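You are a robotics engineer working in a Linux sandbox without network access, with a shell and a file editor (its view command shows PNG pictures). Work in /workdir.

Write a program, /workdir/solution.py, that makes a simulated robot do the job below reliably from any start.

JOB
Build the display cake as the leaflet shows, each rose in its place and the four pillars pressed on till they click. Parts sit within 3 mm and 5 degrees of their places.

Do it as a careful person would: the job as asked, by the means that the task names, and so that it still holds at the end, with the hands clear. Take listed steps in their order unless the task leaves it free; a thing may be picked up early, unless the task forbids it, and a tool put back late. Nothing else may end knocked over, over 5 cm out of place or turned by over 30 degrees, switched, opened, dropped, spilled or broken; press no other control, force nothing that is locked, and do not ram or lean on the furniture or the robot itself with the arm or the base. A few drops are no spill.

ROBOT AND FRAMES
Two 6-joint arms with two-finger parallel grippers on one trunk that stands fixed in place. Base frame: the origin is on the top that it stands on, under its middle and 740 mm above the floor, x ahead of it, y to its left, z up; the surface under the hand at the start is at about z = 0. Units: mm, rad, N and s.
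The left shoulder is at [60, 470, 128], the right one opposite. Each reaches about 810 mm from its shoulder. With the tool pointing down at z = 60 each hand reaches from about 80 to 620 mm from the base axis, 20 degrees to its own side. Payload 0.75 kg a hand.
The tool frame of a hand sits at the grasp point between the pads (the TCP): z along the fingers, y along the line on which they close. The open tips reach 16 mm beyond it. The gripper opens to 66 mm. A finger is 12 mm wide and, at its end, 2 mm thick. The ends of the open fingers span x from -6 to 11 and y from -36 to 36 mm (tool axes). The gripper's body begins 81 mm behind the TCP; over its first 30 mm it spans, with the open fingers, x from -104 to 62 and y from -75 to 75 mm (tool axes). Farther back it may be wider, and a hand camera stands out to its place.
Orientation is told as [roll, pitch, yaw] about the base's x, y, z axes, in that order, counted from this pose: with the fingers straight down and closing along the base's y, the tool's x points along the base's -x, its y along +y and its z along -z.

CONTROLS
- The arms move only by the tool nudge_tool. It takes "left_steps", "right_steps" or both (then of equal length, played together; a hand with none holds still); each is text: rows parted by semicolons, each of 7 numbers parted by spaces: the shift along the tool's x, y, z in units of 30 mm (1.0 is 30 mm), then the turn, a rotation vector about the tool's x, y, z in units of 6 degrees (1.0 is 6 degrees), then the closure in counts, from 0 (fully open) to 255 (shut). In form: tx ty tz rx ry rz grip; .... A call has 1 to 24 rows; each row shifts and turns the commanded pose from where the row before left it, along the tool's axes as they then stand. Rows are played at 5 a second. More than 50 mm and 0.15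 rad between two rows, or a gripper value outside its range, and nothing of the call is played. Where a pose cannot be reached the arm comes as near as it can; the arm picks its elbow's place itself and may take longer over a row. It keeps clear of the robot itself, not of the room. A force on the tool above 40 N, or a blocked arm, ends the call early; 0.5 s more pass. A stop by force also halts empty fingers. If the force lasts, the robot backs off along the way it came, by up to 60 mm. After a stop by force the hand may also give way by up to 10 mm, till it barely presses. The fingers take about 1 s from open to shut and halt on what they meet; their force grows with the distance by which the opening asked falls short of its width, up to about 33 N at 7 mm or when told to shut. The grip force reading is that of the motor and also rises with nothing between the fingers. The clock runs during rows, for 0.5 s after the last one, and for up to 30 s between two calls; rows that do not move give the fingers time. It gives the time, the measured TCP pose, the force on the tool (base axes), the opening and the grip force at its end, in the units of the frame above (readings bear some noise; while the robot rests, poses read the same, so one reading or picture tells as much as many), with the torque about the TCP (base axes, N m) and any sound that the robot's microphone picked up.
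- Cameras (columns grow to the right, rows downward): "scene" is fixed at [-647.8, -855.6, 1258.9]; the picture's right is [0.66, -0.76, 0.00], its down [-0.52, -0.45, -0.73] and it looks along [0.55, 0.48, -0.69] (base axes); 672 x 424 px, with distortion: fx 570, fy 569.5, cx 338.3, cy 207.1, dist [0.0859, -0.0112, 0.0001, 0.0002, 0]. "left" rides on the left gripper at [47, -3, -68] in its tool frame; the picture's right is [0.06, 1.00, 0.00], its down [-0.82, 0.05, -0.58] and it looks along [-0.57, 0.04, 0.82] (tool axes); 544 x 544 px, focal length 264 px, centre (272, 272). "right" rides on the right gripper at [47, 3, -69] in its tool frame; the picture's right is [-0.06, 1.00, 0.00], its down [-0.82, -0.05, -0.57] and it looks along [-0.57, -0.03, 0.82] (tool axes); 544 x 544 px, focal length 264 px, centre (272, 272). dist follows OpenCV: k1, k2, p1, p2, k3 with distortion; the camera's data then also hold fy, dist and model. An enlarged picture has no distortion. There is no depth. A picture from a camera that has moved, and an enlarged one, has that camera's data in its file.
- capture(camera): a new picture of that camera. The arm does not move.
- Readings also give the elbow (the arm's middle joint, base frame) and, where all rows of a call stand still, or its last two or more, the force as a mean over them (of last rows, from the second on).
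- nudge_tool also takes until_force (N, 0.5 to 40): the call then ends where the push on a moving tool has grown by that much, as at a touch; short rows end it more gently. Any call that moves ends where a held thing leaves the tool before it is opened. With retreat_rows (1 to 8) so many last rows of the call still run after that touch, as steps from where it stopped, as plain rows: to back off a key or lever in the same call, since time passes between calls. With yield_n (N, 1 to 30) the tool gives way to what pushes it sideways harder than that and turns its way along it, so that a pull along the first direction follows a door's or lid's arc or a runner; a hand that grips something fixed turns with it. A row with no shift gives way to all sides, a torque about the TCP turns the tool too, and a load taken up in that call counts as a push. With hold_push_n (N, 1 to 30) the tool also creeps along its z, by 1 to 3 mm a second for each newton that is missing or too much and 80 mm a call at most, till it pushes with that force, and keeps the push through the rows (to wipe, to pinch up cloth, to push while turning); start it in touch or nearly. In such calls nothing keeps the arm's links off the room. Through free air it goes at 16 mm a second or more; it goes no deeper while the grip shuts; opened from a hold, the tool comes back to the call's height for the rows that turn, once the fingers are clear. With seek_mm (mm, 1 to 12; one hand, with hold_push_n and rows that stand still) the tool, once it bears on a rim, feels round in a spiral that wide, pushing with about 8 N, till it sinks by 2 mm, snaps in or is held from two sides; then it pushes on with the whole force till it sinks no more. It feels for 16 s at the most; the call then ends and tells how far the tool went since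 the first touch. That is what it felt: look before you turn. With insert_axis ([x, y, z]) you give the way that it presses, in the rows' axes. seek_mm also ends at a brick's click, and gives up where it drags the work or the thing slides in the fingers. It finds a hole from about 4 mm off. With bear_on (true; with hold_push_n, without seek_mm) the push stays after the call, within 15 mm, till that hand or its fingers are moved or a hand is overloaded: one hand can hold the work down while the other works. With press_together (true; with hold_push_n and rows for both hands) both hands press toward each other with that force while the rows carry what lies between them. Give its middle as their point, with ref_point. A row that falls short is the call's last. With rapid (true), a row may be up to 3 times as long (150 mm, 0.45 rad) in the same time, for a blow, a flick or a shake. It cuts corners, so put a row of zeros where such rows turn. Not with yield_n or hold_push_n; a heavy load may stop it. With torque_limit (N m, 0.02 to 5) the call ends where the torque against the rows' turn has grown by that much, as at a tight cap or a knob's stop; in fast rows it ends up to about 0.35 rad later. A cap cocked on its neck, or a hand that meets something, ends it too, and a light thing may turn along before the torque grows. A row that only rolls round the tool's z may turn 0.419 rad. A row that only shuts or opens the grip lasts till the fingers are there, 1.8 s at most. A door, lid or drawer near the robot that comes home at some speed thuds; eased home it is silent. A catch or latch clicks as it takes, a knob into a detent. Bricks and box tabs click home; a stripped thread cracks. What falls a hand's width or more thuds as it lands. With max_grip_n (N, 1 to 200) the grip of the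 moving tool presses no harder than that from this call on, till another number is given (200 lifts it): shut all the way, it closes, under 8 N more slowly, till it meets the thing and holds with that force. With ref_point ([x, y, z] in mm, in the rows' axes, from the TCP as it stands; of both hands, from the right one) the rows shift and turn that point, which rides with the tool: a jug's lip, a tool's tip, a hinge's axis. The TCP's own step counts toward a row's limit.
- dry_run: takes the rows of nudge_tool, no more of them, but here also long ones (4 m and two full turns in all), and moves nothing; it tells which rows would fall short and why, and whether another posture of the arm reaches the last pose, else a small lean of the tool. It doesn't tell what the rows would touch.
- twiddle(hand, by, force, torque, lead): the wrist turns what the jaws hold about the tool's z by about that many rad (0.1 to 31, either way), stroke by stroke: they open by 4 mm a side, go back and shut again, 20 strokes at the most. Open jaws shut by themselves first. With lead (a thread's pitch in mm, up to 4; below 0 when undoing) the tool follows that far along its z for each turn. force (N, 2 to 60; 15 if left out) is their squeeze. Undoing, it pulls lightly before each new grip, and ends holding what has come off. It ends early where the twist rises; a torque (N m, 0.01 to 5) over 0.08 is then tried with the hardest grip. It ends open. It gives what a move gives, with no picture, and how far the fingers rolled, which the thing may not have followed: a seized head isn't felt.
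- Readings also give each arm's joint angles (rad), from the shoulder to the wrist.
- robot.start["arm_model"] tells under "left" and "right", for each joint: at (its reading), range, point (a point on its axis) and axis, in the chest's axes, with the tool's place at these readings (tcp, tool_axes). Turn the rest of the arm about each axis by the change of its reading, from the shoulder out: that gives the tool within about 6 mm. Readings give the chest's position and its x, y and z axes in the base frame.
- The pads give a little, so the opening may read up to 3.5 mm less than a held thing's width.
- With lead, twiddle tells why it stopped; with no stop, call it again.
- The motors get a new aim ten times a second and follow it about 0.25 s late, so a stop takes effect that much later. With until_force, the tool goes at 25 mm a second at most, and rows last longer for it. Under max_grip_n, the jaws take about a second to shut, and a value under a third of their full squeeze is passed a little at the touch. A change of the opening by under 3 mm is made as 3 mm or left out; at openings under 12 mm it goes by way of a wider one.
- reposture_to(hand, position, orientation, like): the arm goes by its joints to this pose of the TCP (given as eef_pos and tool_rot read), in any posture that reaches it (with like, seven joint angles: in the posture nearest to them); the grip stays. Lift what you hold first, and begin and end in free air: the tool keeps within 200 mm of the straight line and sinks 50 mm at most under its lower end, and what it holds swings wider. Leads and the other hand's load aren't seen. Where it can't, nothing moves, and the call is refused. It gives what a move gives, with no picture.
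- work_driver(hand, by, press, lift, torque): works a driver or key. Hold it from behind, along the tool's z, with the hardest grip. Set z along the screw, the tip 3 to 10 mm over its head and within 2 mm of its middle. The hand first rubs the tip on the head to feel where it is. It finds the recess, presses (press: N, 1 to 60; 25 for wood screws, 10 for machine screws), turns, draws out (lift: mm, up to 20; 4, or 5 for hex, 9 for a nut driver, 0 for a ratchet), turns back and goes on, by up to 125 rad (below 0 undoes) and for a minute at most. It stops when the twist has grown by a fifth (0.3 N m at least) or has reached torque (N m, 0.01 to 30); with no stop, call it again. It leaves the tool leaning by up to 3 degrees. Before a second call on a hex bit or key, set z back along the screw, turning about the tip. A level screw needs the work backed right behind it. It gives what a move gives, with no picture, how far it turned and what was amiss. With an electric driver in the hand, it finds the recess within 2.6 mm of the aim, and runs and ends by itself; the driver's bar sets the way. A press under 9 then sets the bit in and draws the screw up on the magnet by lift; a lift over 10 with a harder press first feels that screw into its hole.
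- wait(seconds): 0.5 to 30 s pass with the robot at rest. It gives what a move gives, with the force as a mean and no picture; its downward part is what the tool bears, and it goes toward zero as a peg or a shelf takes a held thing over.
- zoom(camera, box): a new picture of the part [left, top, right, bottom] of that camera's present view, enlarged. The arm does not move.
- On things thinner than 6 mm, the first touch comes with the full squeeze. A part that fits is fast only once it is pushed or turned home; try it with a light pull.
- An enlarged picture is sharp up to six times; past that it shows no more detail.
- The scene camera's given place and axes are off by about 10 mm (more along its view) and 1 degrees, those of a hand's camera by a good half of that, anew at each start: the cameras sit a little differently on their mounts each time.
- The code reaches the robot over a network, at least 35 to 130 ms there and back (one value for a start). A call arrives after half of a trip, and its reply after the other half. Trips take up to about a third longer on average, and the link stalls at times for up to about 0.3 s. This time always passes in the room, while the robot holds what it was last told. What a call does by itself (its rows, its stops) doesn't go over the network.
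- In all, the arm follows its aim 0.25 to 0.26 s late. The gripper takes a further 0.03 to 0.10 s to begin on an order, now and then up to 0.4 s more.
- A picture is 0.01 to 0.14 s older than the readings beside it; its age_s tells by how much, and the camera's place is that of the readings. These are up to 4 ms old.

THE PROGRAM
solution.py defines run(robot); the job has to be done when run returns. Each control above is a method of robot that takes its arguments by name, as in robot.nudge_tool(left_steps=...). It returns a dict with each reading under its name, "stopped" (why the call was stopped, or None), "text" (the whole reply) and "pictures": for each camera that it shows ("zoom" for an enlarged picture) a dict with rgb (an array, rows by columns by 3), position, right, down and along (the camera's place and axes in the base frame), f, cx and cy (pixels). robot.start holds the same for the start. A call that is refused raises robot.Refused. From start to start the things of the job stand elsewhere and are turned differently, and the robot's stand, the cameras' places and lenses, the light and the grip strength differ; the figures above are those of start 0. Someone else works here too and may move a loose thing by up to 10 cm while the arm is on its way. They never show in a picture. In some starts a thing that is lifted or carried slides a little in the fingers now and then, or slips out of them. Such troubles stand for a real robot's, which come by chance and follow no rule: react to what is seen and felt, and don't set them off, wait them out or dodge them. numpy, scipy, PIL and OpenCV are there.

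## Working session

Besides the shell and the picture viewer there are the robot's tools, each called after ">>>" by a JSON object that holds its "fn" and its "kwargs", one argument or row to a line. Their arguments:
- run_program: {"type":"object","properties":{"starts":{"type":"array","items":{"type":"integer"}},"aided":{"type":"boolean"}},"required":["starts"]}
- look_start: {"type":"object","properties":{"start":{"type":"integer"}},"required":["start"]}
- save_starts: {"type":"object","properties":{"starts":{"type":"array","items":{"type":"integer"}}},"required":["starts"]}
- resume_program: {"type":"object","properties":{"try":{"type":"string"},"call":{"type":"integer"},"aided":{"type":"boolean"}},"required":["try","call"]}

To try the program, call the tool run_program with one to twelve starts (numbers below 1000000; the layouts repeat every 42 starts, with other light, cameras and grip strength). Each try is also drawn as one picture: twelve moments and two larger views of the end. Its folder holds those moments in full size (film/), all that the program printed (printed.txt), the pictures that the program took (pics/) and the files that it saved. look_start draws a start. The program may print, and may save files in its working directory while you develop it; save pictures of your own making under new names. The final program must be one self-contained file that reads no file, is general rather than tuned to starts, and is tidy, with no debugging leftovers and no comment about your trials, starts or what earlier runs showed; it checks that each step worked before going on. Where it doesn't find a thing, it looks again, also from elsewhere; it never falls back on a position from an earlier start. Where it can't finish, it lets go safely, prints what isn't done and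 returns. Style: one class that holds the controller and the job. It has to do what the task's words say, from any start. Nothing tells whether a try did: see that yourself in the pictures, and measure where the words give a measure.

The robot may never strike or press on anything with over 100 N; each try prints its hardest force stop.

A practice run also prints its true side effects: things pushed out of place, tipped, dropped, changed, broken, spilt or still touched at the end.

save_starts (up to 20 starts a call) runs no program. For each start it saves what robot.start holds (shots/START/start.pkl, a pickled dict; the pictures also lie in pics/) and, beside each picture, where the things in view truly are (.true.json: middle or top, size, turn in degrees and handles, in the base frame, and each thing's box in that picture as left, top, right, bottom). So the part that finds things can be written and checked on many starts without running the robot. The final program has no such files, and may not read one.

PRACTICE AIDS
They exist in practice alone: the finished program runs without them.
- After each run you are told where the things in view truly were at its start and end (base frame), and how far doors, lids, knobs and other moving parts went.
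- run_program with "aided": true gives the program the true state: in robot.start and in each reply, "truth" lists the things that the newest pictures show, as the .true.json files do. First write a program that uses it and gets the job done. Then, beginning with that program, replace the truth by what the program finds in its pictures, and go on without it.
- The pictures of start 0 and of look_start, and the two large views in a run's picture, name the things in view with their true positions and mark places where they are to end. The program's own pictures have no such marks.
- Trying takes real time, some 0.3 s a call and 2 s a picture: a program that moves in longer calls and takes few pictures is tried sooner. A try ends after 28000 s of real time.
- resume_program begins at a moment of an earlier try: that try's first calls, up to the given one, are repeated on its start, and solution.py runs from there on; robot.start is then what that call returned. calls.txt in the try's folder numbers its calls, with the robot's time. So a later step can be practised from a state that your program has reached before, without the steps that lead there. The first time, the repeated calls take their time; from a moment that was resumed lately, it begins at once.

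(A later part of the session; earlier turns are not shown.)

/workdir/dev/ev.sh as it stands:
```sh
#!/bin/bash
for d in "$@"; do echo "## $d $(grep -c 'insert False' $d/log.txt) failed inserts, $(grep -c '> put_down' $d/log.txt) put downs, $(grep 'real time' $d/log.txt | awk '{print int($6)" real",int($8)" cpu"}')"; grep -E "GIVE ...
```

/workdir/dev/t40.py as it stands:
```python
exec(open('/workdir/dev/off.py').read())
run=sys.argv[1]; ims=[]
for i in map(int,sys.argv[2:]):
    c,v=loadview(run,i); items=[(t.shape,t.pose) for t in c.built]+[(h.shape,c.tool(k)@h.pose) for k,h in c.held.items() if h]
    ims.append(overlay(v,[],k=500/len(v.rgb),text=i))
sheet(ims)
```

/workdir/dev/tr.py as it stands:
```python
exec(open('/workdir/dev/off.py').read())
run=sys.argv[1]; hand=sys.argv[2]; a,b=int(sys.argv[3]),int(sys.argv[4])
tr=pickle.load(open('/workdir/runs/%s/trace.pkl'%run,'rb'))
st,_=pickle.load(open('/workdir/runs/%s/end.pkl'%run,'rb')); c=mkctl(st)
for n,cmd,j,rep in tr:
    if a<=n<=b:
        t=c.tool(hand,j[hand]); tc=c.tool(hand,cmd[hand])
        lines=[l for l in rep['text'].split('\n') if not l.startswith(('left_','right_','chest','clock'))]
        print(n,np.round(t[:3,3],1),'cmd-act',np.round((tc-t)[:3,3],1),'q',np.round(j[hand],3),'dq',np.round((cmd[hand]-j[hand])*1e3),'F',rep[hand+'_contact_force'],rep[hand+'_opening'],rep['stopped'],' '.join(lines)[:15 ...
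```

>>> {"fn": "run_program", "kwargs": {
  "starts": [1,3,5,11,12,13,14,17]
}}

```text
start 1: the program ran to its end; ended at 1820 s after 1151 calls; force stops 0; side effects: none; picture: runs/023_start1/film.png
truly, at the start (base frame, mm): bottom tier middle [350.0, -50.0, 49.0], turned -90.0 degrees; red paste rose middle [488.0, 269.0, 18.0], turned -63.0 degrees; pink paste rose middle [169.0, 143.0, 18.0], turned 45.0 degrees; yellow paste rose middle [394.0, 309.0, 18.0], turned -60.0 degrees; white paste rose middle [572.0, 100.0, 18.0], turned -11.0 degrees; upper plate middle [422.0, -259.0, 17.0], turned -90.0 degrees; top tier middle [440.0, 158.0, 24.0], turned -85.0 degrees; heart topper middle [390.0, 400.0, 31.0], turned 144.0 degrees; cake pillar middle [160.0, -191.0, 11.0], turned -5.0 degrees; cake pillar middle [294.0, -335.0, 11.0], turned 45.0 degrees; cake pillar middle [281.0, -262.0, 11.0], turned 15.0 degrees; cake pillar middle [361.0, -449.0, 11.0], turned 50.0 degrees; flower block middle [320.0, 225.0, 12.0], turned -90.0 degrees; display cake leaflet middle [608.0, -287.0, 133.0], turned -89.0 degrees
truly, at the end (base frame, mm): bottom tier middle [347.0, -54.0, 49.0], turned -90.0 degrees; red paste rose middle [347.0, -54.0, 92.0], turned 150.0 degrees; pink paste rose middle [280.0, 1.0, 84.0], turned 144.0 degrees; yellow paste rose middle [261.0, -53.0, 84.0], turned -139.0 degrees; white paste rose middle [279.0, -107.0, 84.0], turned -91.0 degrees; upper plate middle [445.0, -196.0, 19.0], turned -161.0 degrees; top tier middle [440.0, 158.0, 24.0], turned -85.0 degrees; heart topper middle [390.0, 400.0, 31.0], turned 144.0 degrees; cake pillar middle [384.0, -18.0, 124.0], turned -108.0 degrees; cake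 pillar middle [311.0, -90.0, 124.0], turned 55.0 degrees; cake pillar middle [383.0, -90.0, 124.0], turned -22.0 degrees; cake pillar middle [312.0, -18.0, 124.0], turned -156.0 degrees; display cake leaflet middle [608.0, -287.0, 133.0], turned -89.0 degrees; flower block middle [320.0, 225.0, 12.0], turned -90.0 degrees
Not done: fitting the upper plate, and the steps after it.

start 3: the program ran to its end; ended at 901 s after 552 calls; force stops 0; side effects: none; picture: runs/023_start3/film.png
truly, at the start (base frame, mm): bottom tier middle [300.0, -50.0, 49.0], turned -90.0 degrees; red paste rose middle [239.0, 409.0, 22.0], turned -124.0 degrees; pink paste rose middle [387.0, 130.0, 18.0], turned -139.0 degrees; yellow paste rose middle [75.0, 226.0, 18.0], turned -69.0 degrees; white paste rose middle [134.0, 111.0, 18.0], turned 4.0 degrees; upper plate middle [375.0, -381.0, 17.0], turned -90.0 degrees; top tier middle [515.0, 228.0, 24.0], turned -21.0 degrees; heart topper middle [501.0, 11.0, 31.0], turned -6.0 degrees; cake pillar middle [309.0, -510.0, 11.0], turned 55.0 degrees; cake pillar middle [227.0, -330.0, 11.0], turned -129.0 degrees; cake pillar middle [287.0, -234.0, 11.0], turned -49.0 degrees; cake pillar middle [114.0, -217.0, 11.0], turned 110.0 degrees; flower block middle [270.0, 225.0, 12.0], turned -90.0 degrees; display cake leaflet middle [558.0, -273.0, 133.0], turned -89.0 degrees
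truly, at the end (base frame, mm): bottom tier middle [300.0, -50.0, 49.0], turned -90.0 degrees; red paste rose middle [300.0, -50.0, 92.0], turned 30.0 degrees; pink paste rose middle [232.0, 4.0, 84.0], turned -85.0 degrees; yellow paste rose middle [304.0, 101.0, 14.0], turned -68.0 degrees; white paste rose middle [134.0, 111.0, 18.0], turned 4.0 degrees; upper plate middle [375.0, -381.0, 17.0], turned -90.0 degrees; top tier middle [515.0, 228.0, 24.0], turned -21.0 degrees; heart topper middle [501.0, 11.0, 31.0], turned -6.0 degrees; cake pillar middle [309.0, -510.0, 11.0], turned 55.0 degrees; cake pillar middle [227.0, -330.0, 11.0], turned -129.0 degrees; cake pillar middle [287.0, -234.0, 11.0], turned -49.0 degrees; cake pillar middle [114.0, -217.0, 11.0], turned 110.0 degrees; flower block middle [270.0, 225.0, 12.0], turned -90.0 degrees; display cake leaflet middle [558.0, -273.0, 133.0], turned -89.0 degrees
Not done: fitting the yellow rose, and the steps after it.

start 5: the program ran to its end; ended at 3759 s after 2217 calls; force stops 0; side effects: none; picture: runs/023_start5/film.png
truly, at the start (base frame, mm): bottom tier middle [336.0, -66.0, 49.0], turned -91.0 degrees; red paste rose middle [477.0, 339.0, 18.0], turned -153.0 degrees; pink paste rose middle [128.0, -7.0, 18.0], turned -84.0 degrees; yellow paste rose middle [445.0, 439.0, 18.0], turned -154.0 degrees; white paste rose middle [420.0, 283.0, 18.0], turned -92.0 degrees; upper plate middle [431.0, -310.0, 17.0], turned -75.0 degrees; top tier middle [469.0, 178.0, 24.0], turned 114.0 degrees; heart topper middle [125.0, 269.0, 31.0], turned -73.0 degrees; cake pillar middle [288.0, -255.0, 11.0], turned 54.0 degrees; cake pillar middle [385.0, -468.0,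 11.0], turned -26.0 degrees; cake pillar middle [216.0, -333.0, 11.0], turned 92.0 degrees; cake pillar middle [279.0, -506.0, 11.0], turned 153.0 degrees; flower block middle [320.0, 225.0, 12.0], turned -90.0 degrees; display cake leaflet middle [627.0, -302.0, 133.0], turned -90.0 degrees
truly, at the end (base frame, mm): bottom tier middle [335.0, -68.0, 49.0], turned -91.0 degrees; red paste rose middle [336.0, -69.0, 92.0], turned -154.0 degrees; pink paste rose middle [268.0, -14.0, 84.0], turned -3.0 degrees; yellow paste rose middle [249.0, -66.0, 84.0], turned -10.0 degrees; white paste rose middle [266.0, -121.0, 84.0], turned 178.0 degrees; upper plate middle [431.0, -310.0, 17.0], turned -75.0 degrees; top tier middle [469.0, 178.0, 24.0], turned 114.0 degrees; heart topper middle [125.0, 269.0, 31.0], turned -73.0 degrees; cake pillar middle [300.0, -32.0, 124.0], turned -112.0 degrees; cake pillar middle [402.0, -280.0, 23.0], turned 140.0 degrees; cake pillar middle [372.0, -33.0, 124.0], turned -104.0 degrees; cake pillar middle [370.0, -105.0, 124.0], turned -84.0 degrees; flower block middle [320.0, 225.0, 12.0], turned -90.0 degrees; display cake leaflet middle [627.0, -302.0, 133.0], turned -90.0 degrees
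Not done: fitting the pillar, and the steps after it.

start 11: the program ran to its end; ended at 2093 s after 1570 calls; force stops 0; side effects: none; picture: runs/023_start11/film.png
truly, at the start (base frame, mm): 
truly, at the end (base frame, mm): bottom tier middle [338.0, -51.0, 49.0], turned -92.0 degrees; red paste rose middle [338.0, -51.0, 92.0], turned 179.0 degrees; pink paste rose middle [272.0, 4.0, 84.0], turned -108.0 degrees; yellow paste rose middle [252.0, -48.0, 84.0], turned -1.0 degrees; white paste rose middle [269.0, -102.0, 84.0], turned 72.0 degrees; upper plate middle [338.0, -51.0, 170.0], turned -2.0 degrees; top tier middle [337.0, -52.0, 189.0], turned 92.0 degrees; heart topper middle [494.0, 141.0, 15.0], turned -10.0 degrees; cake pillar middle [304.0, -14.0, 124.0], turned -93.0 degrees; cake pillar middle [301.0, -86.0, 124.0], turned 173.0 degrees; cake pillar middle [373.0, -89.0, 124.0], turned -67.0 degrees; flower block middle [354.0, 230.0, 12.0], turned -89.0 degrees; display cake leaflet middle [632.0, -279.0, 133.0], turned -90.0 degrees
Not done: fitting the topper, and the steps after it.

start 12: the program ran to its end; ended at 1320 s after 1027 calls; force stops 0; side effects: none; picture: runs/023_start12/film.png
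truly, at the start (base frame, mm): bottom tier middle [350.0, 50.0, 49.0], turned -90.0 degrees; red paste rose middle [341.0, 466.0, 22.0], turned -3.0 degrees; pink paste rose middle [502.0, 430.0, 18.0], turned 167.0 degrees; yellow paste rose middle [509.0, 113.0, 18.0], turned 57.0 degrees; white paste rose middle [506.0, 357.0, 18.0], turned -122.0 degrees; upper plate middle [419.0, -175.0, 17.0], turned -87.0 degrees; top tier middle [466.0, 262.0, 24.0], turned -82.0 degrees; heart topper middle [428.0, 472.0, 31.0], turned -42.0 degrees; cake pillar middle [343.0, -390.0, 11.0], turned -109.0 degrees; cake pillar middle [415.0, -299.0, 11.0], turned 156.0 degrees; cake pillar middle [238.0, -220.0, 11.0], turned -150.0 degrees; cake pillar middle [234.0, -345.0, 11.0], turned -43.0 degrees; flower block middle [320.0, 325.0, 12.0], turned -90.0 degrees; display cake leaflet middle [619.0, -144.0, 133.0], turned -92.0 degrees
truly, at the end (base frame, mm): bottom tier middle [348.0, 47.0, 49.0], turned -90.0 degrees; red paste rose middle [349.0, 47.0, 92.0], turned 89.0 degrees; pink paste rose middle [280.0, 100.0, 84.0], turned 81.0 degrees; yellow paste rose middle [262.0, 47.0, 84.0], turned -80.0 degrees; white paste rose middle [280.0, -6.0, 84.0], turned 98.0 degrees; upper plate middle [348.0, 46.0, 170.0], turned -90.0 degrees; top tier middle [348.0, 46.0, 189.0], turned -109.0 degrees; heart topper middle [348.0, 46.0, 232.0], turned 89.0 degrees; cake pillar middle [384.0, 11.0, 124.0], turned 149.0 degrees; cake pillar middle [312.0, 11.0, 124.0], turned -129.0 degrees; cake pillar middle [313.0, 83.0, 124.0], turned -36.0 degrees; flower block middle [320.0, 325.0, 12.0], turned -90.0 degrees; display cake leaflet middle [619.0, -144.0, 133.0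], turned -92.0 degrees
The cake is built.

start 13: the program ran to its end; ended at 1532 s after 1040 calls; force stops 0; side effects: none; picture: runs/023_start13/film.png
truly, at the start (base frame, mm): bottom tier middle [314.0, -62.0, 49.0], turned -85.0 degrees; red paste rose middle [472.0, 266.0, 18.0], turned 84.0 degrees; pink paste rose middle [209.0, 141.0, 18.0], turned 0.0 degrees; yellow paste rose middle [138.0, 298.0, 18.0], turned 103.0 degrees; white paste rose middle [190.0, 228.0, 18.0], turned 97.0 degrees; upper plate middle [401.0, -471.0, 17.0], turned -148.0 degrees; top tier middle [566.0, 129.0, 24.0], turned 20.0 degrees; heart topper middle [520.0, 283.0, 31.0], turned -105.0 degrees; cake pillar middle [120.0, -339.0, 11.0], turned 148.0 degrees; cake pillar middle [284.0, -295.0, 11.0], turned -83.0 degrees; cake pillar middle [468.0, -339.0, 11.0], turned 166.0 degrees; cake pillar middle [229.0, -437.0, 11.0], turned 28.0 degrees; flower block middle [320.0, 225.0, 12.0], turned -90.0 degrees; display cake leaflet middle [631.0, -290.0, 133.0], turned -90.0 degrees
truly, at the end (base frame, mm): bottom tier middle [314.0, -64.0, 49.0], turned -85.0 degrees; red paste rose middle [314.0, -65.0, 92.0], turned 4.0 degrees; pink paste rose middle [242.0, -17.0, 84.0], turned -73.0 degrees; yellow paste rose middle [227.0, -72.0, 84.0], turned 118.0 degrees; white paste rose middle [250.0, -124.0, 84.0], turned 86.0 degrees; upper plate middle [401.0, -471.0, 17.0], turned -148.0 degrees; top tier middle [566.0, 129.0, 24.0], turned 20.0 degrees; heart topper middle [520.0, 283.0, 31.0], turned -105.0 degrees; cake pillar middle [109.0, -357.0, 11.0], turned 52.0 degrees; cake pillar middle [352.0, -97.0, 124.0], turned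 -177.0 degrees; cake pillar middle [275.0, -31.0, 124.0], turned -70.0 degrees; cake pillar middle [347.0, -26.0, 124.0], turned -115.0 degrees; display cake leaflet middle [631.0, -290.0, 133.0], turned -90.0 degrees; flower block middle [320.0, 225.0, 12.0], turned -90.0 degrees
Not done: fitting the pillar, and the steps after it.

start 14: the program ran to its end; ended at 1662 s after 1221 calls; force stops 4, the hardest at 42 N; side effects: none; picture: runs/023_start14/film.png
truly, at the start (base frame, mm): bottom tier middle [350.0, -50.0, 49.0], turned -90.0 degrees; red paste rose middle [445.0, 320.0, 18.0], turned 160.0 degrees; pink paste rose middle [149.0, 222.0, 18.0], turned -153.0 degrees; yellow paste rose middle [373.0, 389.0, 18.0], turned -71.0 degrees; white paste rose middle [172.0, 137.0, 18.0], turned -16.0 degrees; upper plate middle [381.0, -261.0, 17.0], turned -89.0 degrees; top tier middle [515.0, 174.0, 24.0], turned -175.0 degrees; heart topper middle [516.0, 283.0, 31.0], turned 39.0 degrees; cake pillar middle [205.0, -342.0, 11.0], turned -73.0 degrees; cake pillar middle [271.0, -381.0, 11.0], turned 87.0 degrees; cake pillar middle [415.0, -472.0, 11.0], turned 173.0 degrees; cake pillar middle [434.0, -378.0, 11.0], turned 26.0 degrees; flower block middle [320.0, 225.0, 12.0], turned -90.0 degrees; display cake leaflet middle [631.0, -291.0, 133.0], turned -91.0 degrees
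truly, at the end (base frame, mm): bottom tier middle [349.0, -53.0, 49.0], turned -90.0 degrees; red paste rose middle [349.0, -53.0, 92.0], turned -121.0 degrees; pink paste rose middle [281.0, 1.0, 84.0], turned -56.0 degrees; yellow paste rose middle [263.0, -53.0, 84.0], turned -178.0 degrees; white paste rose middle [281.0, -107.0, 84.0], turned -116.0 degrees; upper plate middle [506.0, -269.0, 17.0], turned -152.0 degrees; top tier middle [515.0, 174.0, 24.0], turned -176.0 degrees; heart topper middle [516.0, 283.0, 31.0], turned 39.0 degrees; cake pillar middle [385.0, -17.0, 124.0], turned -82.0 degrees; cake pillar middle [313.0, -17.0, 124.0], turned 37.0 degrees; cake pillar middle [313.0, -89.0, 124.0], turned -115.0 degrees; cake pillar middle [385.0, -89.0, 124.0], turned -59.0 degrees; flower block middle [320.0, 225.0, 12.0], turned -90.0 degrees; display cake leaflet middle [660.0, -290.0, 133.0], turned -93.0 degrees
Not done: fitting the upper plate, and the steps after it.

start 17: the program ran to its end; ended at 733 s after 434 calls; force stops 0; side effects: none; picture: runs/023_start17/film.png
truly, at the start (base frame, mm): bottom tier middle [338.0, -53.0, 49.0], turned -90.0 degrees; red paste rose middle [463.0, 293.0, 18.0], turned -22.0 degrees; pink paste rose middle [145.0, 292.0, 18.0], turned -24.0 degrees; yellow paste rose middle [541.0, 36.0, 18.0], turned 37.0 degrees; white paste rose middle [441.0, 235.0, 18.0], turned -129.0 degrees; upper plate middle [404.0, -273.0, 17.0], turned -173.0 degrees; top tier middle [435.0, 140.0, 24.0], turned -90.0 degrees; heart topper middle [289.0, 446.0, 31.0], turned 126.0 degrees; cake pillar middle [141.0, -296.0, 11.0], turned 169.0 degrees; cake pillar middle [172.0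, -144.0, 11.0], turned -75.0 degrees; cake pillar middle [280.0, -383.0, 11.0], turned 100.0 degrees; cake pillar middle [345.0, -514.0, 11.0], turned -80.0 degrees; flower block middle [320.0, 225.0, 12.0], turned -90.0 degrees; display cake leaflet middle [609.0, -357.0, 133.0], turned -89.0 degrees
truly, at the end (base frame, mm): bottom tier middle [338.0, -53.0, 49.0], turned -90.0 degrees; red paste rose middle [338.0, -53.0, 92.0], turned -1.0 degrees; pink paste rose middle [270.0, 2.0, 84.0], turned 69.0 degrees; yellow paste rose middle [527.0, -14.0, 11.0], turned -160.0 degrees; white paste rose middle [441.0, 235.0, 18.0], turned -129.0 degrees; upper plate middle [404.0, -273.0, 17.0], turned -173.0 degrees; top tier middle [435.0, 140.0, 24.0], turned -90.0 degrees; heart topper middle [289.0, 446.0, 31.0], turned 126.0 degrees; cake pillar middle [141.0, -296.0, 11.0], turned 169.0 degrees; cake pillar middle [172.0, -144.0, 11.0], turned -75.0 degrees; cake pillar middle [280.0, -383.0, 11.0], turned 100.0 degrees; cake pillar middle [345.0, -514.0, 11.0], turned -80.0 degrees; display cake leaflet middle [609.0, -357.0, 133.0], turned -89.0 degrees; flower block middle [320.0, 225.0, 12.0], turned -90.0 degrees
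Not done: fitting the yellow rose, and the steps after it.
```

```bash
cd /workdir; sed -i 's/GIVE|lost/INJECT|follow_cake|misfit|GIVE|lost/' dev/ev.sh; W=170 dev/ev.sh runs/023_start17 runs/023_start3 runs/023_start13 | grep -v thud
```

```text
## runs/023_start17 0 failed inserts, 1 put downs, 868 real 184 cpu
[29 50 v8] travel failed left [332.62 -83.49 191.  ]
[45 84 v12] cake not seen right
[49 89 v13] cake not seen right
[78 142 v22] prepare True misfit 57.478422738498054
[301 448 v68] INJECTED DROP yellow rose [403.2  30.1 121.8] tilt 2.5 az 61 head -3.2 from cake 104.31445387311683
[303 453 v68] travel failed right [239.43 -57.28 144.88]
[303 453 v68] in hand False 0.75 moved [-0. -0.  0. -0.  0. -0.] open 0.0
[303 453 v68] GIVE UP right 0.0
[320 479 v72] collect_near yellow rose 4 38 [] 98s
[345 562 v77] not permitted right [509.2 -21.6  26.3] tilt 160.3 az 66 head 24.6
[347 563 v77] not permitted right [510.5 -22.7  26. ] tilt 154.4 az 91 head 15.6
[347 563 v77] plan None 
[355 578 v79] plan None 
[364 597 v81] plan None 
[373 615 v83] plan None 
[383 638 v85] plan None 
[391 651 v87] plan None 
[400 668 v89] plan None 
[408 682 v91] plan None 
[417 700 v93] plan None 
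[425 713 v95] plan None 
[433 727 v97] plan None 
[433 727 v97] add yellow rose False
## runs/023_start3 0 failed inserts, 3 put downs, 1107 real 305 cpu
[24 44 v6] travel failed left [356.87 -51.01 172.71]
[28 56 v7] cake not seen left
[46 95 v12] travel failed right [306.38 -17.36 178.8 ]
[77 156 v21] prepare True misfit 45.30456486327225
[149 294 v38] INJECTED DROP red rose [339.6 283.2 172.2] tilt 95.4 az 41 head 153.1 from cake 353.6562282930865
[151 299 v38] travel failed left [361.85 261.92  71.51]
[151 299 v38] GIVE UP left 0.0
[288 471 v65] INJECTED DROP pink rose [311.5  62.6 100.6] tilt 6.5 az -59 head -30.9 from cake 114.9038988189914
[290 475 v65] travel failed left [228.97   7.84 150.49]
[290 475 v65] in hand False 0.98 moved [ 0. -0.  0.  0. -0. -0.] open 0.0
[290 475 v65] GIVE UP left 0.0
[306 497 v69] collect_near pink rose 4 38 [] 95s
[455 710 v94] INJECTED DROP yellow rose [166.   30.  208.6] tilt 16.8 az 22 head 21.9 from cake 148.0350443555443
[457 714 v94] travel failed left [214.83 -48.51 148.17]
[457 714 v94] in hand False 0.97 moved [ 0.  0.  0. -0.  0.  0.] open 0.0
[457 714 v94] GIVE UP left 0.0
[473 735 v98] collect_near yellow rose 4 38 [] 84s
[490 794 v103] plan None 
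[496 804 v105] plan None 
[502 813 v107] plan None 
[508 822 v109] plan None 
[514 833 v111] plan None 
[520 842 v113] plan None 
[526 851 v115] plan None 
[532 860 v117] plan None 
[538 871 v119] plan None 
[544 882 v121] plan None 
[550 892 v123] plan None 
[550 892 v123] add yellow rose False
## runs/023_start13 0 failed inserts, 2 put downs, 1465 real 210 cpu
[82 163 v23] prepare True misfit 54.52036437750806
[243 406 v57] INJECTED DROP pink rose [245.9 -16.3  88.2] tilt 0.1 az -130 head 80.0 from cake 91.11367898746097
[245 410 v57] GIVE UP left 0.0
[262 440 v61] collect_near pink rose 4 38 ['[244.2 -10.7  82.6] tilt 57.4 az -73 head -65.0'] 97s
[269 485 v63] collect_near pink rose 2 3 ['[245.1 -12.   80.4] tilt 52.9 az -74 head -71.2'] 5s
[275 501 v65] collect_near pink rose 2 3 ['[245.3 -11.3  81.9] tilt 54.9 az -76 head -67.3'] 5s
[741 1073 v157] INJECTED DROP pillar [ 283.  -259.6   90.4] tilt 91.0 az -79 head 150.7 from cake 246.79334421227435
[743 1075 v157] travel failed right [282.7  -37.01 175.56]
[743 1075 v157] in hand False 0.99 moved [ 0.  0.  0.  0. -0. -0.] open 0.0
[743 1075 v157] GIVE UP right 0.0
[841 1202 v173] INJECTED DROP pillar [ 342.8 -186.2  119.9] tilt 53.9 az 21 head 90.8 from cake 130.09857793523616
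[843 1205 v173] travel failed right [ 364.   -101.92  167.28]
[843 1205 v173] in hand False 0.97 moved [ 0. -0.  0.  0.  0.  0.] open 0.0
[843 1205 v173] GIVE UP right 0.0
[860 1234 v177] collect_near pillar 4 10 [] 10s
[948 1353 v193] INJECTED DROP pillar [ 159.7 -353.9   94.3] tilt 91.4 az 149 head -30.1 from cake 327.3151173588788
[950 1356 v193] travel failed right [ 339.1  -316.51   68.76]
[950 1356 v193] GIVE UP right 0.0
[962 1379 v196] plan None 
[968 1388 v198] plan None 
[975 1399 v200] plan None 
[981 1408 v202] plan None 
[987 1416 v204] plan None 
[996 1433 v206] plan None 
[1004 1454 v208] plan None 
[1013 1474 v210] plan None 
[1023 1495 v212] plan None 
[1031 1510 v214] plan None 
[1038 1524 v216] plan None 
[1038 1524 v216] add pillar False
```

```bash
cd /workdir; W=170 dev/ev.sh runs/023_start1 runs/023_start5 runs/023_start11 runs/023_start14 | grep -v -E "thud|GIVE|in hand False|travel failed" | cut -c1-160 | awk '{k=$4" "$5; if(k==p){n++; if(n<3)print}else{n=0;print}; p=k}'
```

```text
## runs/023_start1 0 failed inserts, 2 put downs, 1601 real 277 cpu
[70 130 v20] cake not seen right
[81 151 v23] prepare True misfit 48.71465662875198
[126 248 v35] not permitted left [504.7 276.7  21.6] tilt 139.8 az -153 head -153.0
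[366 550 v82] INJECTED DROP white rose [ 284.4 -103.2   96.6] tilt 0.7 az -167 head -75.1 from cake 80.90609383314776
[386 585 v86] collect_near white rose 4 38 ['[ 281.  -101.3   67.1] tilt 4.9 az -93 head 3.1'] 81s
[392 624 v88] collect_near white rose 2 3 ['[ 281.1 -100.9   67.2] tilt 6.6 az -98 head -3.7'] 4s
[398 638 v90] collect_near white rose 2 3 ['[ 282.  -101.4   66.9] tilt 5.6 az -116 head -0.9'] 4s
[471 718 v104] INJECTED DROP pillar [ 361.6 -420.8  107.5] tilt 78.7 az 55 head 68.2 from cake 334.786193281077
[568 838 v120] INJECTED DROP pillar [312.1 -88.5 153.5] tilt 17.9 az 92 head 107.5 from cake 45.47399077557692
[587 870 v124] collect_near pillar 4 10 [] 11s
[661 1026 v144] collect_near pillar 4 10 ['[312.4 -88.1  87.9] tilt 0.3 az 67 head 8.6'] 12s
[667 1047 v146] collect_near pillar 2 3 [] 2s
[667 1047 v146] inspect None 
[681 1075 v150] collect_near pillar 4 10 [] 10s
[688 1101 v152]   lost pillar [ 244.  -278.7   12.5] tilt 90.8 az 21 head -158.4
[692 1111 v153]   lost pillar [ 349.2 -247.2   12.6] tilt 91.0 az -168 head 11.9
[755 1236 v170] collect_near pillar 4 10 ['[312.2 -88.   87.7] tilt 0.3 az 62 head 0.1'] 11s
[761 1256 v172] collect_near pillar 2 3 ['[312.4 -88.2  87.9] tilt 0.3 az 66 head -0.6'] 2s
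[770 1272 v173] pick (False, 33.0, 0.0) 
[779 1290 v175] collect_near pillar 2 3 ['[312.3 -88.   87.9] tilt 0.3 az 64 head 6.7'] 2s
[854 1380 v188] INJECTED DROP pillar [ 309.6 -246.8  141.6] tilt 60.8 az 68 head 129.2 from cake 162.0721966188868
[873 1412 v192] collect_near pillar 4 10 [] 10s
[876 1425 v193]   lost pillar [ 243.2 -271.7   13. ] tilt 91.1 az 11 head -168.7
[964 1536 v209] INJECTED DROP pillar [ 384.5 -328.   110.7] tilt 91.2 az 126 head -114.0 from cake 258.08636589662785
[1055 1646 v225] INJECTED DROP upper plate [ 374.  -104.   186.8] tilt 0.7 az 41 head 0.5 from cake 56.60095366482498
[1071 1672 v228] collect_near upper plate 3 2 ['[347.3 -54.6  75.5] tilt 0.4 az -103 head 16.7'] 1s
[1077 1683 v230] collect_near upper plate 2 3 ['[347.1 -54.1  75. ] tilt 0.1 az -91 head -10.9'] 0s
[1077 1683 v230] plan None 
[1083 1692 v232] collect_near upper plate 2 3 ['[347.5 -54.   75.1] tilt 1.1 az 51 head 10.5'] 1s
[1083 1692 v232] plan None 
[1089 1704 v234] collect_near upper plate 2 3 ['[346.6 -54.7  87.6] tilt 12.7 az -72 head 7.6'] 1s
[1089 1704 v234] plan None 
[1095 1715 v236] collect_near upper plate 2 3 ['[347.7 -54.5  76.4] tilt 1.7 az 22 head -0.4'] 0s
[1095 1715 v236] plan None 
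[1102 1730 v238] collect_near upper plate 2 3 ['[347.6 -53.9  75.5] tilt 1.0 az 53 head 9.9'] 1s
[1102 1730 v238] plan None 
[1109 1745 v240] collect_near upper plate 2 3 ['[347.5 -54.2  75.5] tilt 1.3 az 41 head -3.7'] 1s
[1109 1745 v240] plan None 
[1115 1756 v242] collect_near upper plate 2 3 ['[347.  -54.4  75.4] tilt 0.4 az -87 head -3.4'] 0s
[1115 1756 v242] plan None 
[1121 1765 v244] collect_near upper plate 2 3 ['[347.  -54.1  75.2] tilt 0.3 az -164 head -4.5'] 0s
[1121 1765 v244] plan None 
[1127 1775 v246] collect_near upper plate 2 3 ['[347.8 -53.8  75.2] tilt 1.9 az 38 head 0.3'] 1s
[1127 1775 v246] plan None 
[1133 1785 v248] collect_near upper plate 2 3 [] 0s
[1133 1785 v248] inspect None 
[1144 1806 v251] collect_near upper plate 3 2 ['[347.2 -54.3  75.7] tilt 0.9 az -117 head -6.8'] 1s
[1150 1816 v253] collect_near upper plate 2 3 ['[347.4 -54.1  74.3] tilt 0.5 az 98 head -4.0'] 1s
[1150 1816 v253] plan None 
[1150 1816 v253] add upper plate False
## runs/023_start5 0 failed inserts, 3 put downs, 2737 real 434 cpu
[79 160 v23] prepare True misfit 119.02403180080918
[145 286 v38] INJECTED DROP red rose [482.6 302.  125.6] tilt 85.6 az 108 head 51.5 from cake 421.79100608049225
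[153 303 v39]   lost yellow rose [449.  442.8  -0.1] tilt 0.2 az -132 head 4.1
[261 440 v63] INJECTED DROP pink rose [273.3  -8.3  86.7] tilt 0.1 az 133 head 59.4 from cake 92.32351065059929
[282 475 v67] collect_near pink rose 4 38 ['[275.6  -7.3  66.7] tilt 5.2 az -149 head -1.7'] 98s
[289 518 v69] collect_near pink rose 2 3 ['[273.3  -8.7  66.8] tilt 0.1 az -87 head 2.7'] 5s
[359 607 v83] INJECTED DROP yellow rose [446.6 407.1 129.7] tilt 91.3 az 127 head -58.3 from cake 498.52058806468204
[580 876 v125] INJECTED DROP pillar [ 380.5 -312.5  123.1] tilt 68.5 az 8 head 65.5 from cake 258.8080422947093
[650 993 v145] collect_near pillar 4 10 [] 12s
[656 1012 v147] collect_near pillar 2 3 [] 2s
[811 1271 v186] collect_near pillar 4 10 [] 11s
[1084 1732 v252] pick (False, 38.9, 0.1) 
[1154 1857 v272] collect_near pillar 4 10 [] 10s
[1160 1877 v274] collect_near pillar 2 3 [] 2s
[1312 2128 v313] collect_near pillar 4 10 [] 10s
[2216 3746 v579] add pillar False
## runs/023_start11 0 failed inserts, 7 put downs, 1889 real 290 cpu
[80 148 v23] prepare True misfit 51.749388458404056
[324 489 v73] INJECTED DROP yellow rose [378.6  88.6 129. ] tilt 3.1 az -90 head -71.2 from cake 140.01915703769725
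[342 515 v77] collect_near yellow rose 4 38 [] 96s
[359 571 v82] plan None 
[549 803 v117] INJECTED DROP pillar [412.9 -61.3 175.8] tilt 43.1 az -32 head 38.2 from cake 97.21134567682255
[568 829 v121] collect_near pillar 4 10 [] 11s
[691 987 v142] INJECTED DROP pillar [ 168.5 -282.7   69.2] tilt 91.8 az 28 head -69.4 from cake 274.12711987710384
[780 1091 v157] pick (False, 38.9, 0.1) 
[791 1109 v159] not permitted left [492.3  59.9  21.7] tilt 170.0 az -43 head -138.4
[793 1110 v159] not permitted left [492.3  59.9  21.7] tilt 170.0 az -43 head 41.6
[795 1112 v159] not permitted left [472.4  42.2  20.8] tilt 162.8 az -104 head -141.1
[811 1128 v159] plan None (14s cpu)
[836 1169 v163] INJECTED DROP pillar [ 230.  -367.4   72.2] tilt 89.2 az -16 head 28.4 from cake 337.4175805805886
[927 1278 v178] pick (False, 38.9, 0.1) 
[937 1293 v180] not permitted left [490.6  61.8  22.1] tilt 169.9 az -42 head 41.7
[939 1296 v180] not permitted left [470.8  44.   21.1] tilt 162.9 az -103 head 39.0
[941 1298 v180] not permitted left [470.8  44.   21.1] tilt 162.9 az -103 head -141.0
[1067 1466 v198] INJECTED DROP upper plate [ 425.2 -278.6  184.7] tilt 2.9 az 40 head 33.3 from cake 242.6968462861223
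[1189 1602 v224] INJECTED DROP top tier [345.7 -49.3 187.8] tilt 0.4 az -102 head -31.2 from cake 31.838688603684094
[1206 1628 v227] collect_near top tier 3 7 ['[345.6 -49.4 164.9] tilt 0.1 az -137 head -3.6'] 2s
[1212 1642 v229] collect_near top tier 2 3 ['[345.5 -49.6 165.3] tilt 0.3 az -175 head 2.5'] 1s
[1214 1644 v229] not permitted right [317.6 -36.7 216.5] tilt 164.8 az 62 head -117.4
[1216 1645 v229] not permitted right [366.8 -71.2 216.7] tilt 164.8 az 47 head -132.4
[1218 1646 v229] not permitted right [316.5 -60.  216.4] tilt 165.1 az 106 head -72.4
[1257 1691 v233] collect_near top tier 3 7 ['[343.9 -48.9 165. ] tilt 0.2 az -161 head -4.4'] 2s
[1263 1704 v235] collect_near top tier 2 3 ['[343.7 -48.8 165.1] tilt 0.5 az -61 head -0.7'] 1s
[1292 1747 v239] collect_near top tier 3 7 ['[343.  -49.4 165. ] tilt 0.2 az -36 head -4.0'] 2s
[1385 1850 v255] INJECTED DROP topper [348.4 -47.3 224.5] tilt 0.7 az -168 head -1.1 from cake 7.381856255470558
[1433 1893 v271] NOTE None ['left hand out of reach, approached as far as the arm can: row 1 (row 1: joint 2 at its end (1 is at the shoulder); short by 5.0 mm 
[1434 1895 v271] NOTE None ["left hand out of reach, approached as far as the arm can: row 1 (row 1: the arm can't take that pose from this posture; short by 0.
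[1454 1925 v277] collect_near topper 2 3 ['[435.2 112.9  20. ] tilt 86.8 az 50 head 130.1'] 3s
[1461 1938 v279] plan None 
[1468 1947 v281] collect_near topper 2 3 ['[435.4 113.1  19.5] tilt 85.4 az 51 head 133.4'] 2s
[1468 1947 v281] plan None 
[1475 1961 v283] collect_near topper 2 3 ['[435.2 113.1  19.9] tilt 85.2 az 51 head 135.5'] 2s
[1509 2002 v284] pick (False, 27.8, 0.0) 
[1516 2011 v286] inspect None 
[1529 2031 v290] plan None 
[1535 2040 v292] plan None 
[1542 2050 v294] plan None 
[1568 2088 v302] add topper False
## runs/023_start14 1 failed inserts, 5 put downs, 1320 real 110 cpu
[75 146 v21] prepare True misfit 39.35697211603397
[141 280 v36] INJECTED DROP red rose [444.7 129.1 117.6] tilt 33.7 az 30 head -1.3 from cake 217.8579386266269
[328 529 v71] pick (False, 44.5, 0.1) 
[334 538 v73] inspect None 
[349 562 v77] not permitted left [443.  390.7  19.4] tilt 139.1 az 173 head 172.5
[531 792 v110] INJECTED DROP pillar [ 274.  -413.5   95.8] tilt 91.2 az 88 head -160.5 from cake 323.50667278041374
[762 1075 v146] INJECTED DROP pillar [ 263.1 -442.7   22.1] tilt 91.5 az 80 head -105.7 from cake 351.96478783821004
[868 1199 v165] pick (False, 39.0, 0.0) 
[996 1361 v185] INJECTED DROP upper plate [ 369.7 -112.3  191.4] tilt 0.6 az 122 head -1.3 from cake 65.37902673520323
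[1012 1383 v188] collect_near upper plate 3 2 ['[349.  -51.6  75.3] tilt 0.4 az -38 head -22.6'] 1s
[1018 1394 v190] collect_near upper plate 2 3 ['[349.3 -51.5  75.4] tilt 1.4 az 57 head -4.5'] 1s
[1018 1394 v190] plan None 
[1024 1407 v192] collect_near upper plate 2 3 ['[349.3 -51.6  75.3] tilt 0.7 az 39 head 2.8'] 1s
[1024 1407 v192] plan None 
[1031 1422 v194] collect_near upper plate 2 3 ['[349.3 -51.4  75. ] tilt 1.0 az 66 head -17.8'] 1s
[1031 1422 v194] plan None 
[1038 1438 v196] collect_near upper plate 2 3 [] 0s
[1038 1438 v196] inspect None 
[1049 1453 v199] collect_near upper plate 3 2 ['[348.7 -51.6  75.9] tilt 0.5 az -38 head 0.2'] 1s
[1055 1464 v201] collect_near upper plate 2 3 [] 0s
[1055 1464 v201] inspect None 
[1078 1494 v207] pick (False, 44.6, 0.0) 
[1099 1517 v210] NOTE stopped in row 1 (right hand): the force on the tool passed its limit at 40 N (the readings are from after the stop); the commanded pose i
[1100 1518 v210] pick (False, 44.6, 0.1) 
[1123 1543 v213] NOTE stopped in row 1 (right hand): the force on the tool passed its limit at 40 N (the readings are from after the stop); the commanded pose i
[1124 1545 v213] pick (False, 44.6, 0.0) 
[1153 1580 v216] pick (False, 44.3, 0.1) 
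[1178 1608 v219] NOTE stopped in row 1 (right hand): the force on the tool passed its limit at 42 N (the readings are from after the stop); the commanded pose i
[1179 1609 v219] pick (False, 44.3, 0.0) 
[1204 1637 v222] NOTE stopped in row 1 (right hand): the force on the tool passed its limit at 41 N (the readings are from after the stop); the commanded pose i
[1205 1639 v222] pick (False, 44.3, 0.1) 
[1219 1656 v225] pick (False, 44.3, 0.0) 
[1219 1656 v225] add upper plate False
```

```bash
cd /workdir; awk -F'[][ ]' '$2>=1049 && $2<=1130' runs/023_start14/log.txt | cut -c1-220; python3 dev/t40.py 023_start14 202 203 205 206 208 209; python3 dev/tr.py 023_start14 right 1066 1079 | cut -c1-170
```

```text
[1049 1453 v199] collect_near upper plate 3 2 ['[348.7 -51.6  75.9] tilt 0.5 az -38 head 0.2'] 1s
[1055 1464 v201] collect_near upper plate 2 3 [] 0s
[1055 1464 v201] inspect None 
[1058 1470 v202]   found upper plate [ 486.2 -280.     0.1] tilt 0.1 az -42 head 1.3
[1064 1477 v204]   found upper plate [ 478.6 -273.3    1.1] tilt 0.3 az 156 head 2.9
[1064 1477 v204] inspect [ 478.6 -273.3    1.1] tilt 0.3 az 156 head 2.9 
[1070 1485 v206]   found upper plate [ 481.3 -277.6    1.3] tilt 1.5 az -28 head -7.8
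[1070 1485 v206] inspect [ 481.3 -277.6    1.3] tilt 1.5 az -28 head -7.8 
[1072 1487 v206] plan ('right', True, 0.0, 'grip', '[-2.6 -1.5 34.3] tilt 155.0 az 30 head -150.0', 'target', '[349.5 -51.2 153. ] tilt 0.0 az 90 head 30.4') 
[1078 1494 v207] pick (False, 44.6, 0.0) 
[1084 1503 v209]   found upper plate [ 478.9 -273.4    0.3] tilt 0.4 az 89 head 21.3
[1084 1503 v209] inspect [ 478.9 -273.4    0.3] tilt 0.4 az 89 head 21.3 
[1086 1504 v209] plan ('right', True, 0.14, 'grip', '[-1.5 -2.6 34.3] tilt 155.0 az 60 head -120.0', 'target', '[349.5 -51.2 153. ] tilt 0.0 az -8 head 0.4') 
[1099 1517 v210] NOTE stopped in row 1 (right hand): the force on the tool passed its limit at 40 N (the readings are from after the stop); the commanded pose is now the measured one ['stops so far: 1, the hardest at 40 
[1100 1518 v210] pick (False, 44.6, 0.1) 
[1108 1528 v212]   found upper plate [ 483.5 -277.5    0.5] tilt 0.4 az 5 head 8.2
[1108 1528 v212] inspect [ 483.5 -277.5    0.5] tilt 0.4 az 5 head 8.2 
[1110 1530 v212] plan ('right', True, 0.18, 'grip', '[-2.1  2.1 34.3] tilt 155.0 az -45 head 135.0', 'target', '[349.5 -51.2 153. ] tilt 0.0 az 62 head 105.4') 
[1123 1543 v213] NOTE stopped in row 1 (right hand): the force on the tool passed its limit at 40 N (the readings are from after the stop); the commanded pose is now the measured one ['stops so far: 2, the hardest at 40 
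[1124 1545 v213] pick (False, 44.6, 0.0) 
[1130 1553 v215]   found upper plate [ 488.5 -275.9    0.6] tilt 1.5 az 98 head 0.2
[1130 1553 v215] inspect [ 488.5 -275.9    0.6] tilt 1.5 az 98 head 0.2 
1066 [ 449.1 -328.3  144.8] cmd-act [-3.4 -4.  12.8] q [ 0.34  0.49  1.21  0.02  1.84 -0.37] dq [ -2. -29.   2.  -9.  18.   6.] F [6.2, 1.7, -0.7] 65.5 None 
1068 [ 395.6 -244.1  106.7] cmd-act [ 50.1 -88.1  50.8] q [ 0.62  0.35  1.52 -0.07  1.48  0.76] dq [ -290.   107.  -311.    83.   379. -1121.] F [4.9, 2.8, -0.1] 65.5 Non
1069 [ 395.5 -244.3  106.6] cmd-act [-0.4 -4.7  9. ] q [ 0.62  0.35  1.52 -0.07  1.48  0.76] dq [ -1. -26.   8. -15.   7.   6.] F [4.7, 2.6, 0.2] 65.5 None 
1071 [ 395.8 -244.9  106.9] cmd-act [-0.7 -4.1  8.7] q [ 0.62  0.35  1.52 -0.07  1.48  0.76] dq [ -2. -26.   8. -11.   6.   2.] F [2.8, 1.5, -1.1] 44.6 None right joints 
1073 [ 479.2 -272.8  201.4] cmd-act [-84.2  23.8 -85.8] q [ 0.44  0.09  1.61 -0.    1.03  0.13] dq [184. 239. -81. -82. 456. 634.] F [4.6, 2.9, 0.9] 44.6 None right joint
1074 [ 483.4 -274.8   85.6] cmd-act [ -4.8  -5.  127.2] q [0.43 0.2  1.87 0.01 0.64 0.11] dq [  -0. -137. -264.  -12.  409.    3.] F [0.0, 1.2, 2.3] 44.6 None right joint
1075 [ 481.3 -275.2   81.6] cmd-act [-2. -4.  1.] q [0.43 0.2  1.88 0.01 0.63 0.11] dq [ -2. -10.   9. -15.   5.   5.] F [2.5, 0.9, 1.3] 44.6 None right joints allow a tu
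1076 [ 478.5 -278.3   76.7] cmd-act [ 0.3 -2.8  7.9] q [0.42 0.2  1.9  0.   0.62 0.12] dq [ -3. -19.  -1.  -9.  11.  -4.] F [4.4, 1.6, -0.1] 44.6 None right joints allow 
1077 [ 478.6 -278.9   76.8] cmd-act [-1.2 -5.   7.1] q [ 0.42  0.2   1.9  -0.    0.62  0.12] dq [ -6. -23.   8. -11.   8.  -5.] F [4.4, 2.5, -0.3] 44.6 None 
1079 [ 421.8 -282.9  138.4] cmd-act [ 55.6  -1.  -54.5] q [0.34 0.27 1.54 0.27 1.47 0.56] dq [  78.  -96.  365. -288. -839. -441.] F [-4.3, -1.3, -1.2] 44.6 None right jo
```

View /workdir/v/a.png

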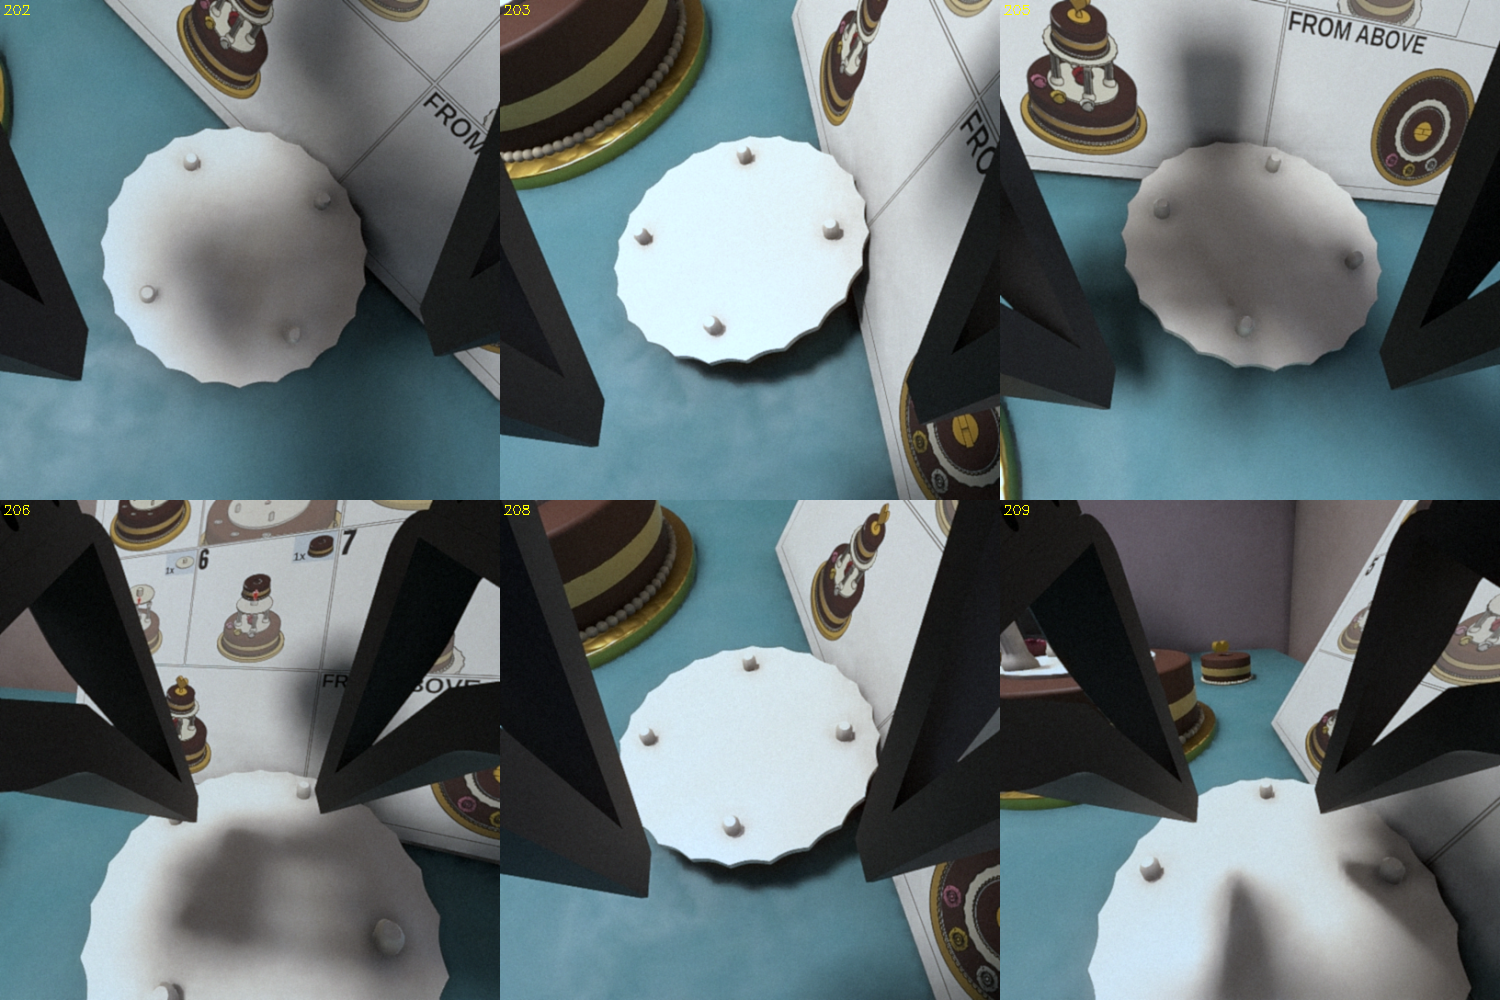

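```bash
cd /workdir; awk -F'[][ ]' '$2>=580 && $2<=700' runs/023_start5/log.txt | cut -c1-150 | head -40; echo ...; awk -F'[][ ]' '$2>=1060 && $2<=1090' runs/023_start5/log.txt | cut -c1-190; echo ...;  awk -F'[][ ]' '$2>=1290 && $2<=1460' runs/023_start5/log.txt | cut -c1-150 | head -30
```

```text
[580 876 v125] INJECTED DROP pillar [ 380.5 -312.5  123.1] tilt 68.5 az 8 head 65.5 from cake 258.8080422947093
[582 879 v125] travel failed right [307.44 -34.04 174.07]
[582 879 v125] in hand False 0.97 moved [-0. -0.  0.  0.  0. -0.] open 0.0
[582 879 v125] fit_part None 
[582 879 v125] GIVE UP right 0.0
[650 993 v145] collect_near pillar 4 10 [] 12s
[656 1012 v147]   found pillar [ 271.9 -282.5   12.7] tilt 90.8 az 54 head -126.2
[656 1012 v147] collect_near pillar 2 3 [] 2s
[656 1012 v147] inspect [ 271.9 -282.5   12.7] tilt 90.8 az 54 head -126.2 
...
[1071 1716 v251] plan ('right', False, 2.87, 'grip', '[-13.   0.  22.] tilt 90.0 az -0 head -0.0', 'target', '[ 270.  -226.6   12.6] tilt 91.0 az -60 head 120.0') 
[1084 1732 v252] pick (False, 38.9, 0.1) 
...
[1312 2128 v313] collect_near pillar 4 10 [] 10s
[1318 2146 v315]   found pillar [ 298.5 -452.    12.6] tilt 90.9 az 100 head -85.4
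[1318 2146 v315] collect_near pillar 2 3 [] 2s
[1318 2146 v315] inspect [ 298.5 -452.    12.6] tilt 90.9 az 100 head -85.4 
[1374 2243 v331] plan ('right', True, 1.68, 'grip', '[-7.7  0.  49.4] tilt 130.0 az 0 head 180.0', 'target', '[ 377.  -101.5   86. ] tilt 0.0 az 91 he
[1384 2256 v332] pick (True, 14.7, 33.1) 
[1386 2258 v333] in hand True 0.96 moved [-0.4 -0.6 -0.2 -0.1  0.4  0.5] open 14.7
[1386 2258 v333] turn changed 75
[1391 2268 v334] in hand True 0.82 moved [0.1 0.  0.1 0.  0.2 1. ] open 14.7
[1392 2273 v334] watch True 
[1396 2275 v336] over cake q=0.90 at [ 1.2 -1.1 22.1] lean [-0.8  0.1] head 74.9 surprise [ 0.9  0.  -0.4 -0.1 -0.3 -0. ] cake moved [-0.3  0.  -0.1]
[1406 2285 v338] over cake q=0.83 at [-0.2 -0.1 17.4] lean [-0.1 -0.4] head 74.3 surprise [ 0.1 -0.2  0.1 -0.1 -0.4 -0.5] cake moved [-0.  -0.1  0.1]
[1416 2294 v338] lower (1.6, array([ 1.3, -0.4,  1.6, -0.2, -0.5,  0.2]), array([-1.9, -0.9,  3.4])) 
[1417 2295 v338]    pressing [0.4 0.5 1.4] lean [-0.5  0.1] [-1.2 -0.5  8.1] [-11.  27.   9.  10.   7. -20.] 14.7
[1418 2296 v338]    pressing [0.7 0.5 1.3] lean [-1.1  0.2] [ 2.4  2.7 12.6] [-10.  32.  14. -20.   5.   3.] 14.7
[1419 2298 v338] NOTE None ['heard: snap']
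[1419 2298 v338]    pressing [ 0.2 -0.6  0.1] lean [-0.9  0.5] [ 1.9  5.6 14.4] [-11.  38.  17. -31.   9. -12.] 14.7
[1420 2299 v338]    pressing [ 0.  -0.3  0.1] lean [-0.6  0.3] [-1.4  0.7 -2.2] [-9. 12. -8.  4.  6. -3.] 14.7
[1420 2299 v338] press True
[1420 2299 v338] insert True 
[1420 2299 v338] fit_part ['right', 'left'] 
[1425 2303 v340] over cake q=0.89 at [-0.1 -0.2  0.4] lean [-0.1  0.1] head 76.0 surprise [-0.1  0.   0.3  0.6 -0.1 -0.1] cake moved [ 0.1 -0.2  0. ]
[1425 2303 v340] add pillar True
[1425 2303 v340] SAVED step8
[1425 2303 v340] ===== pillar
```

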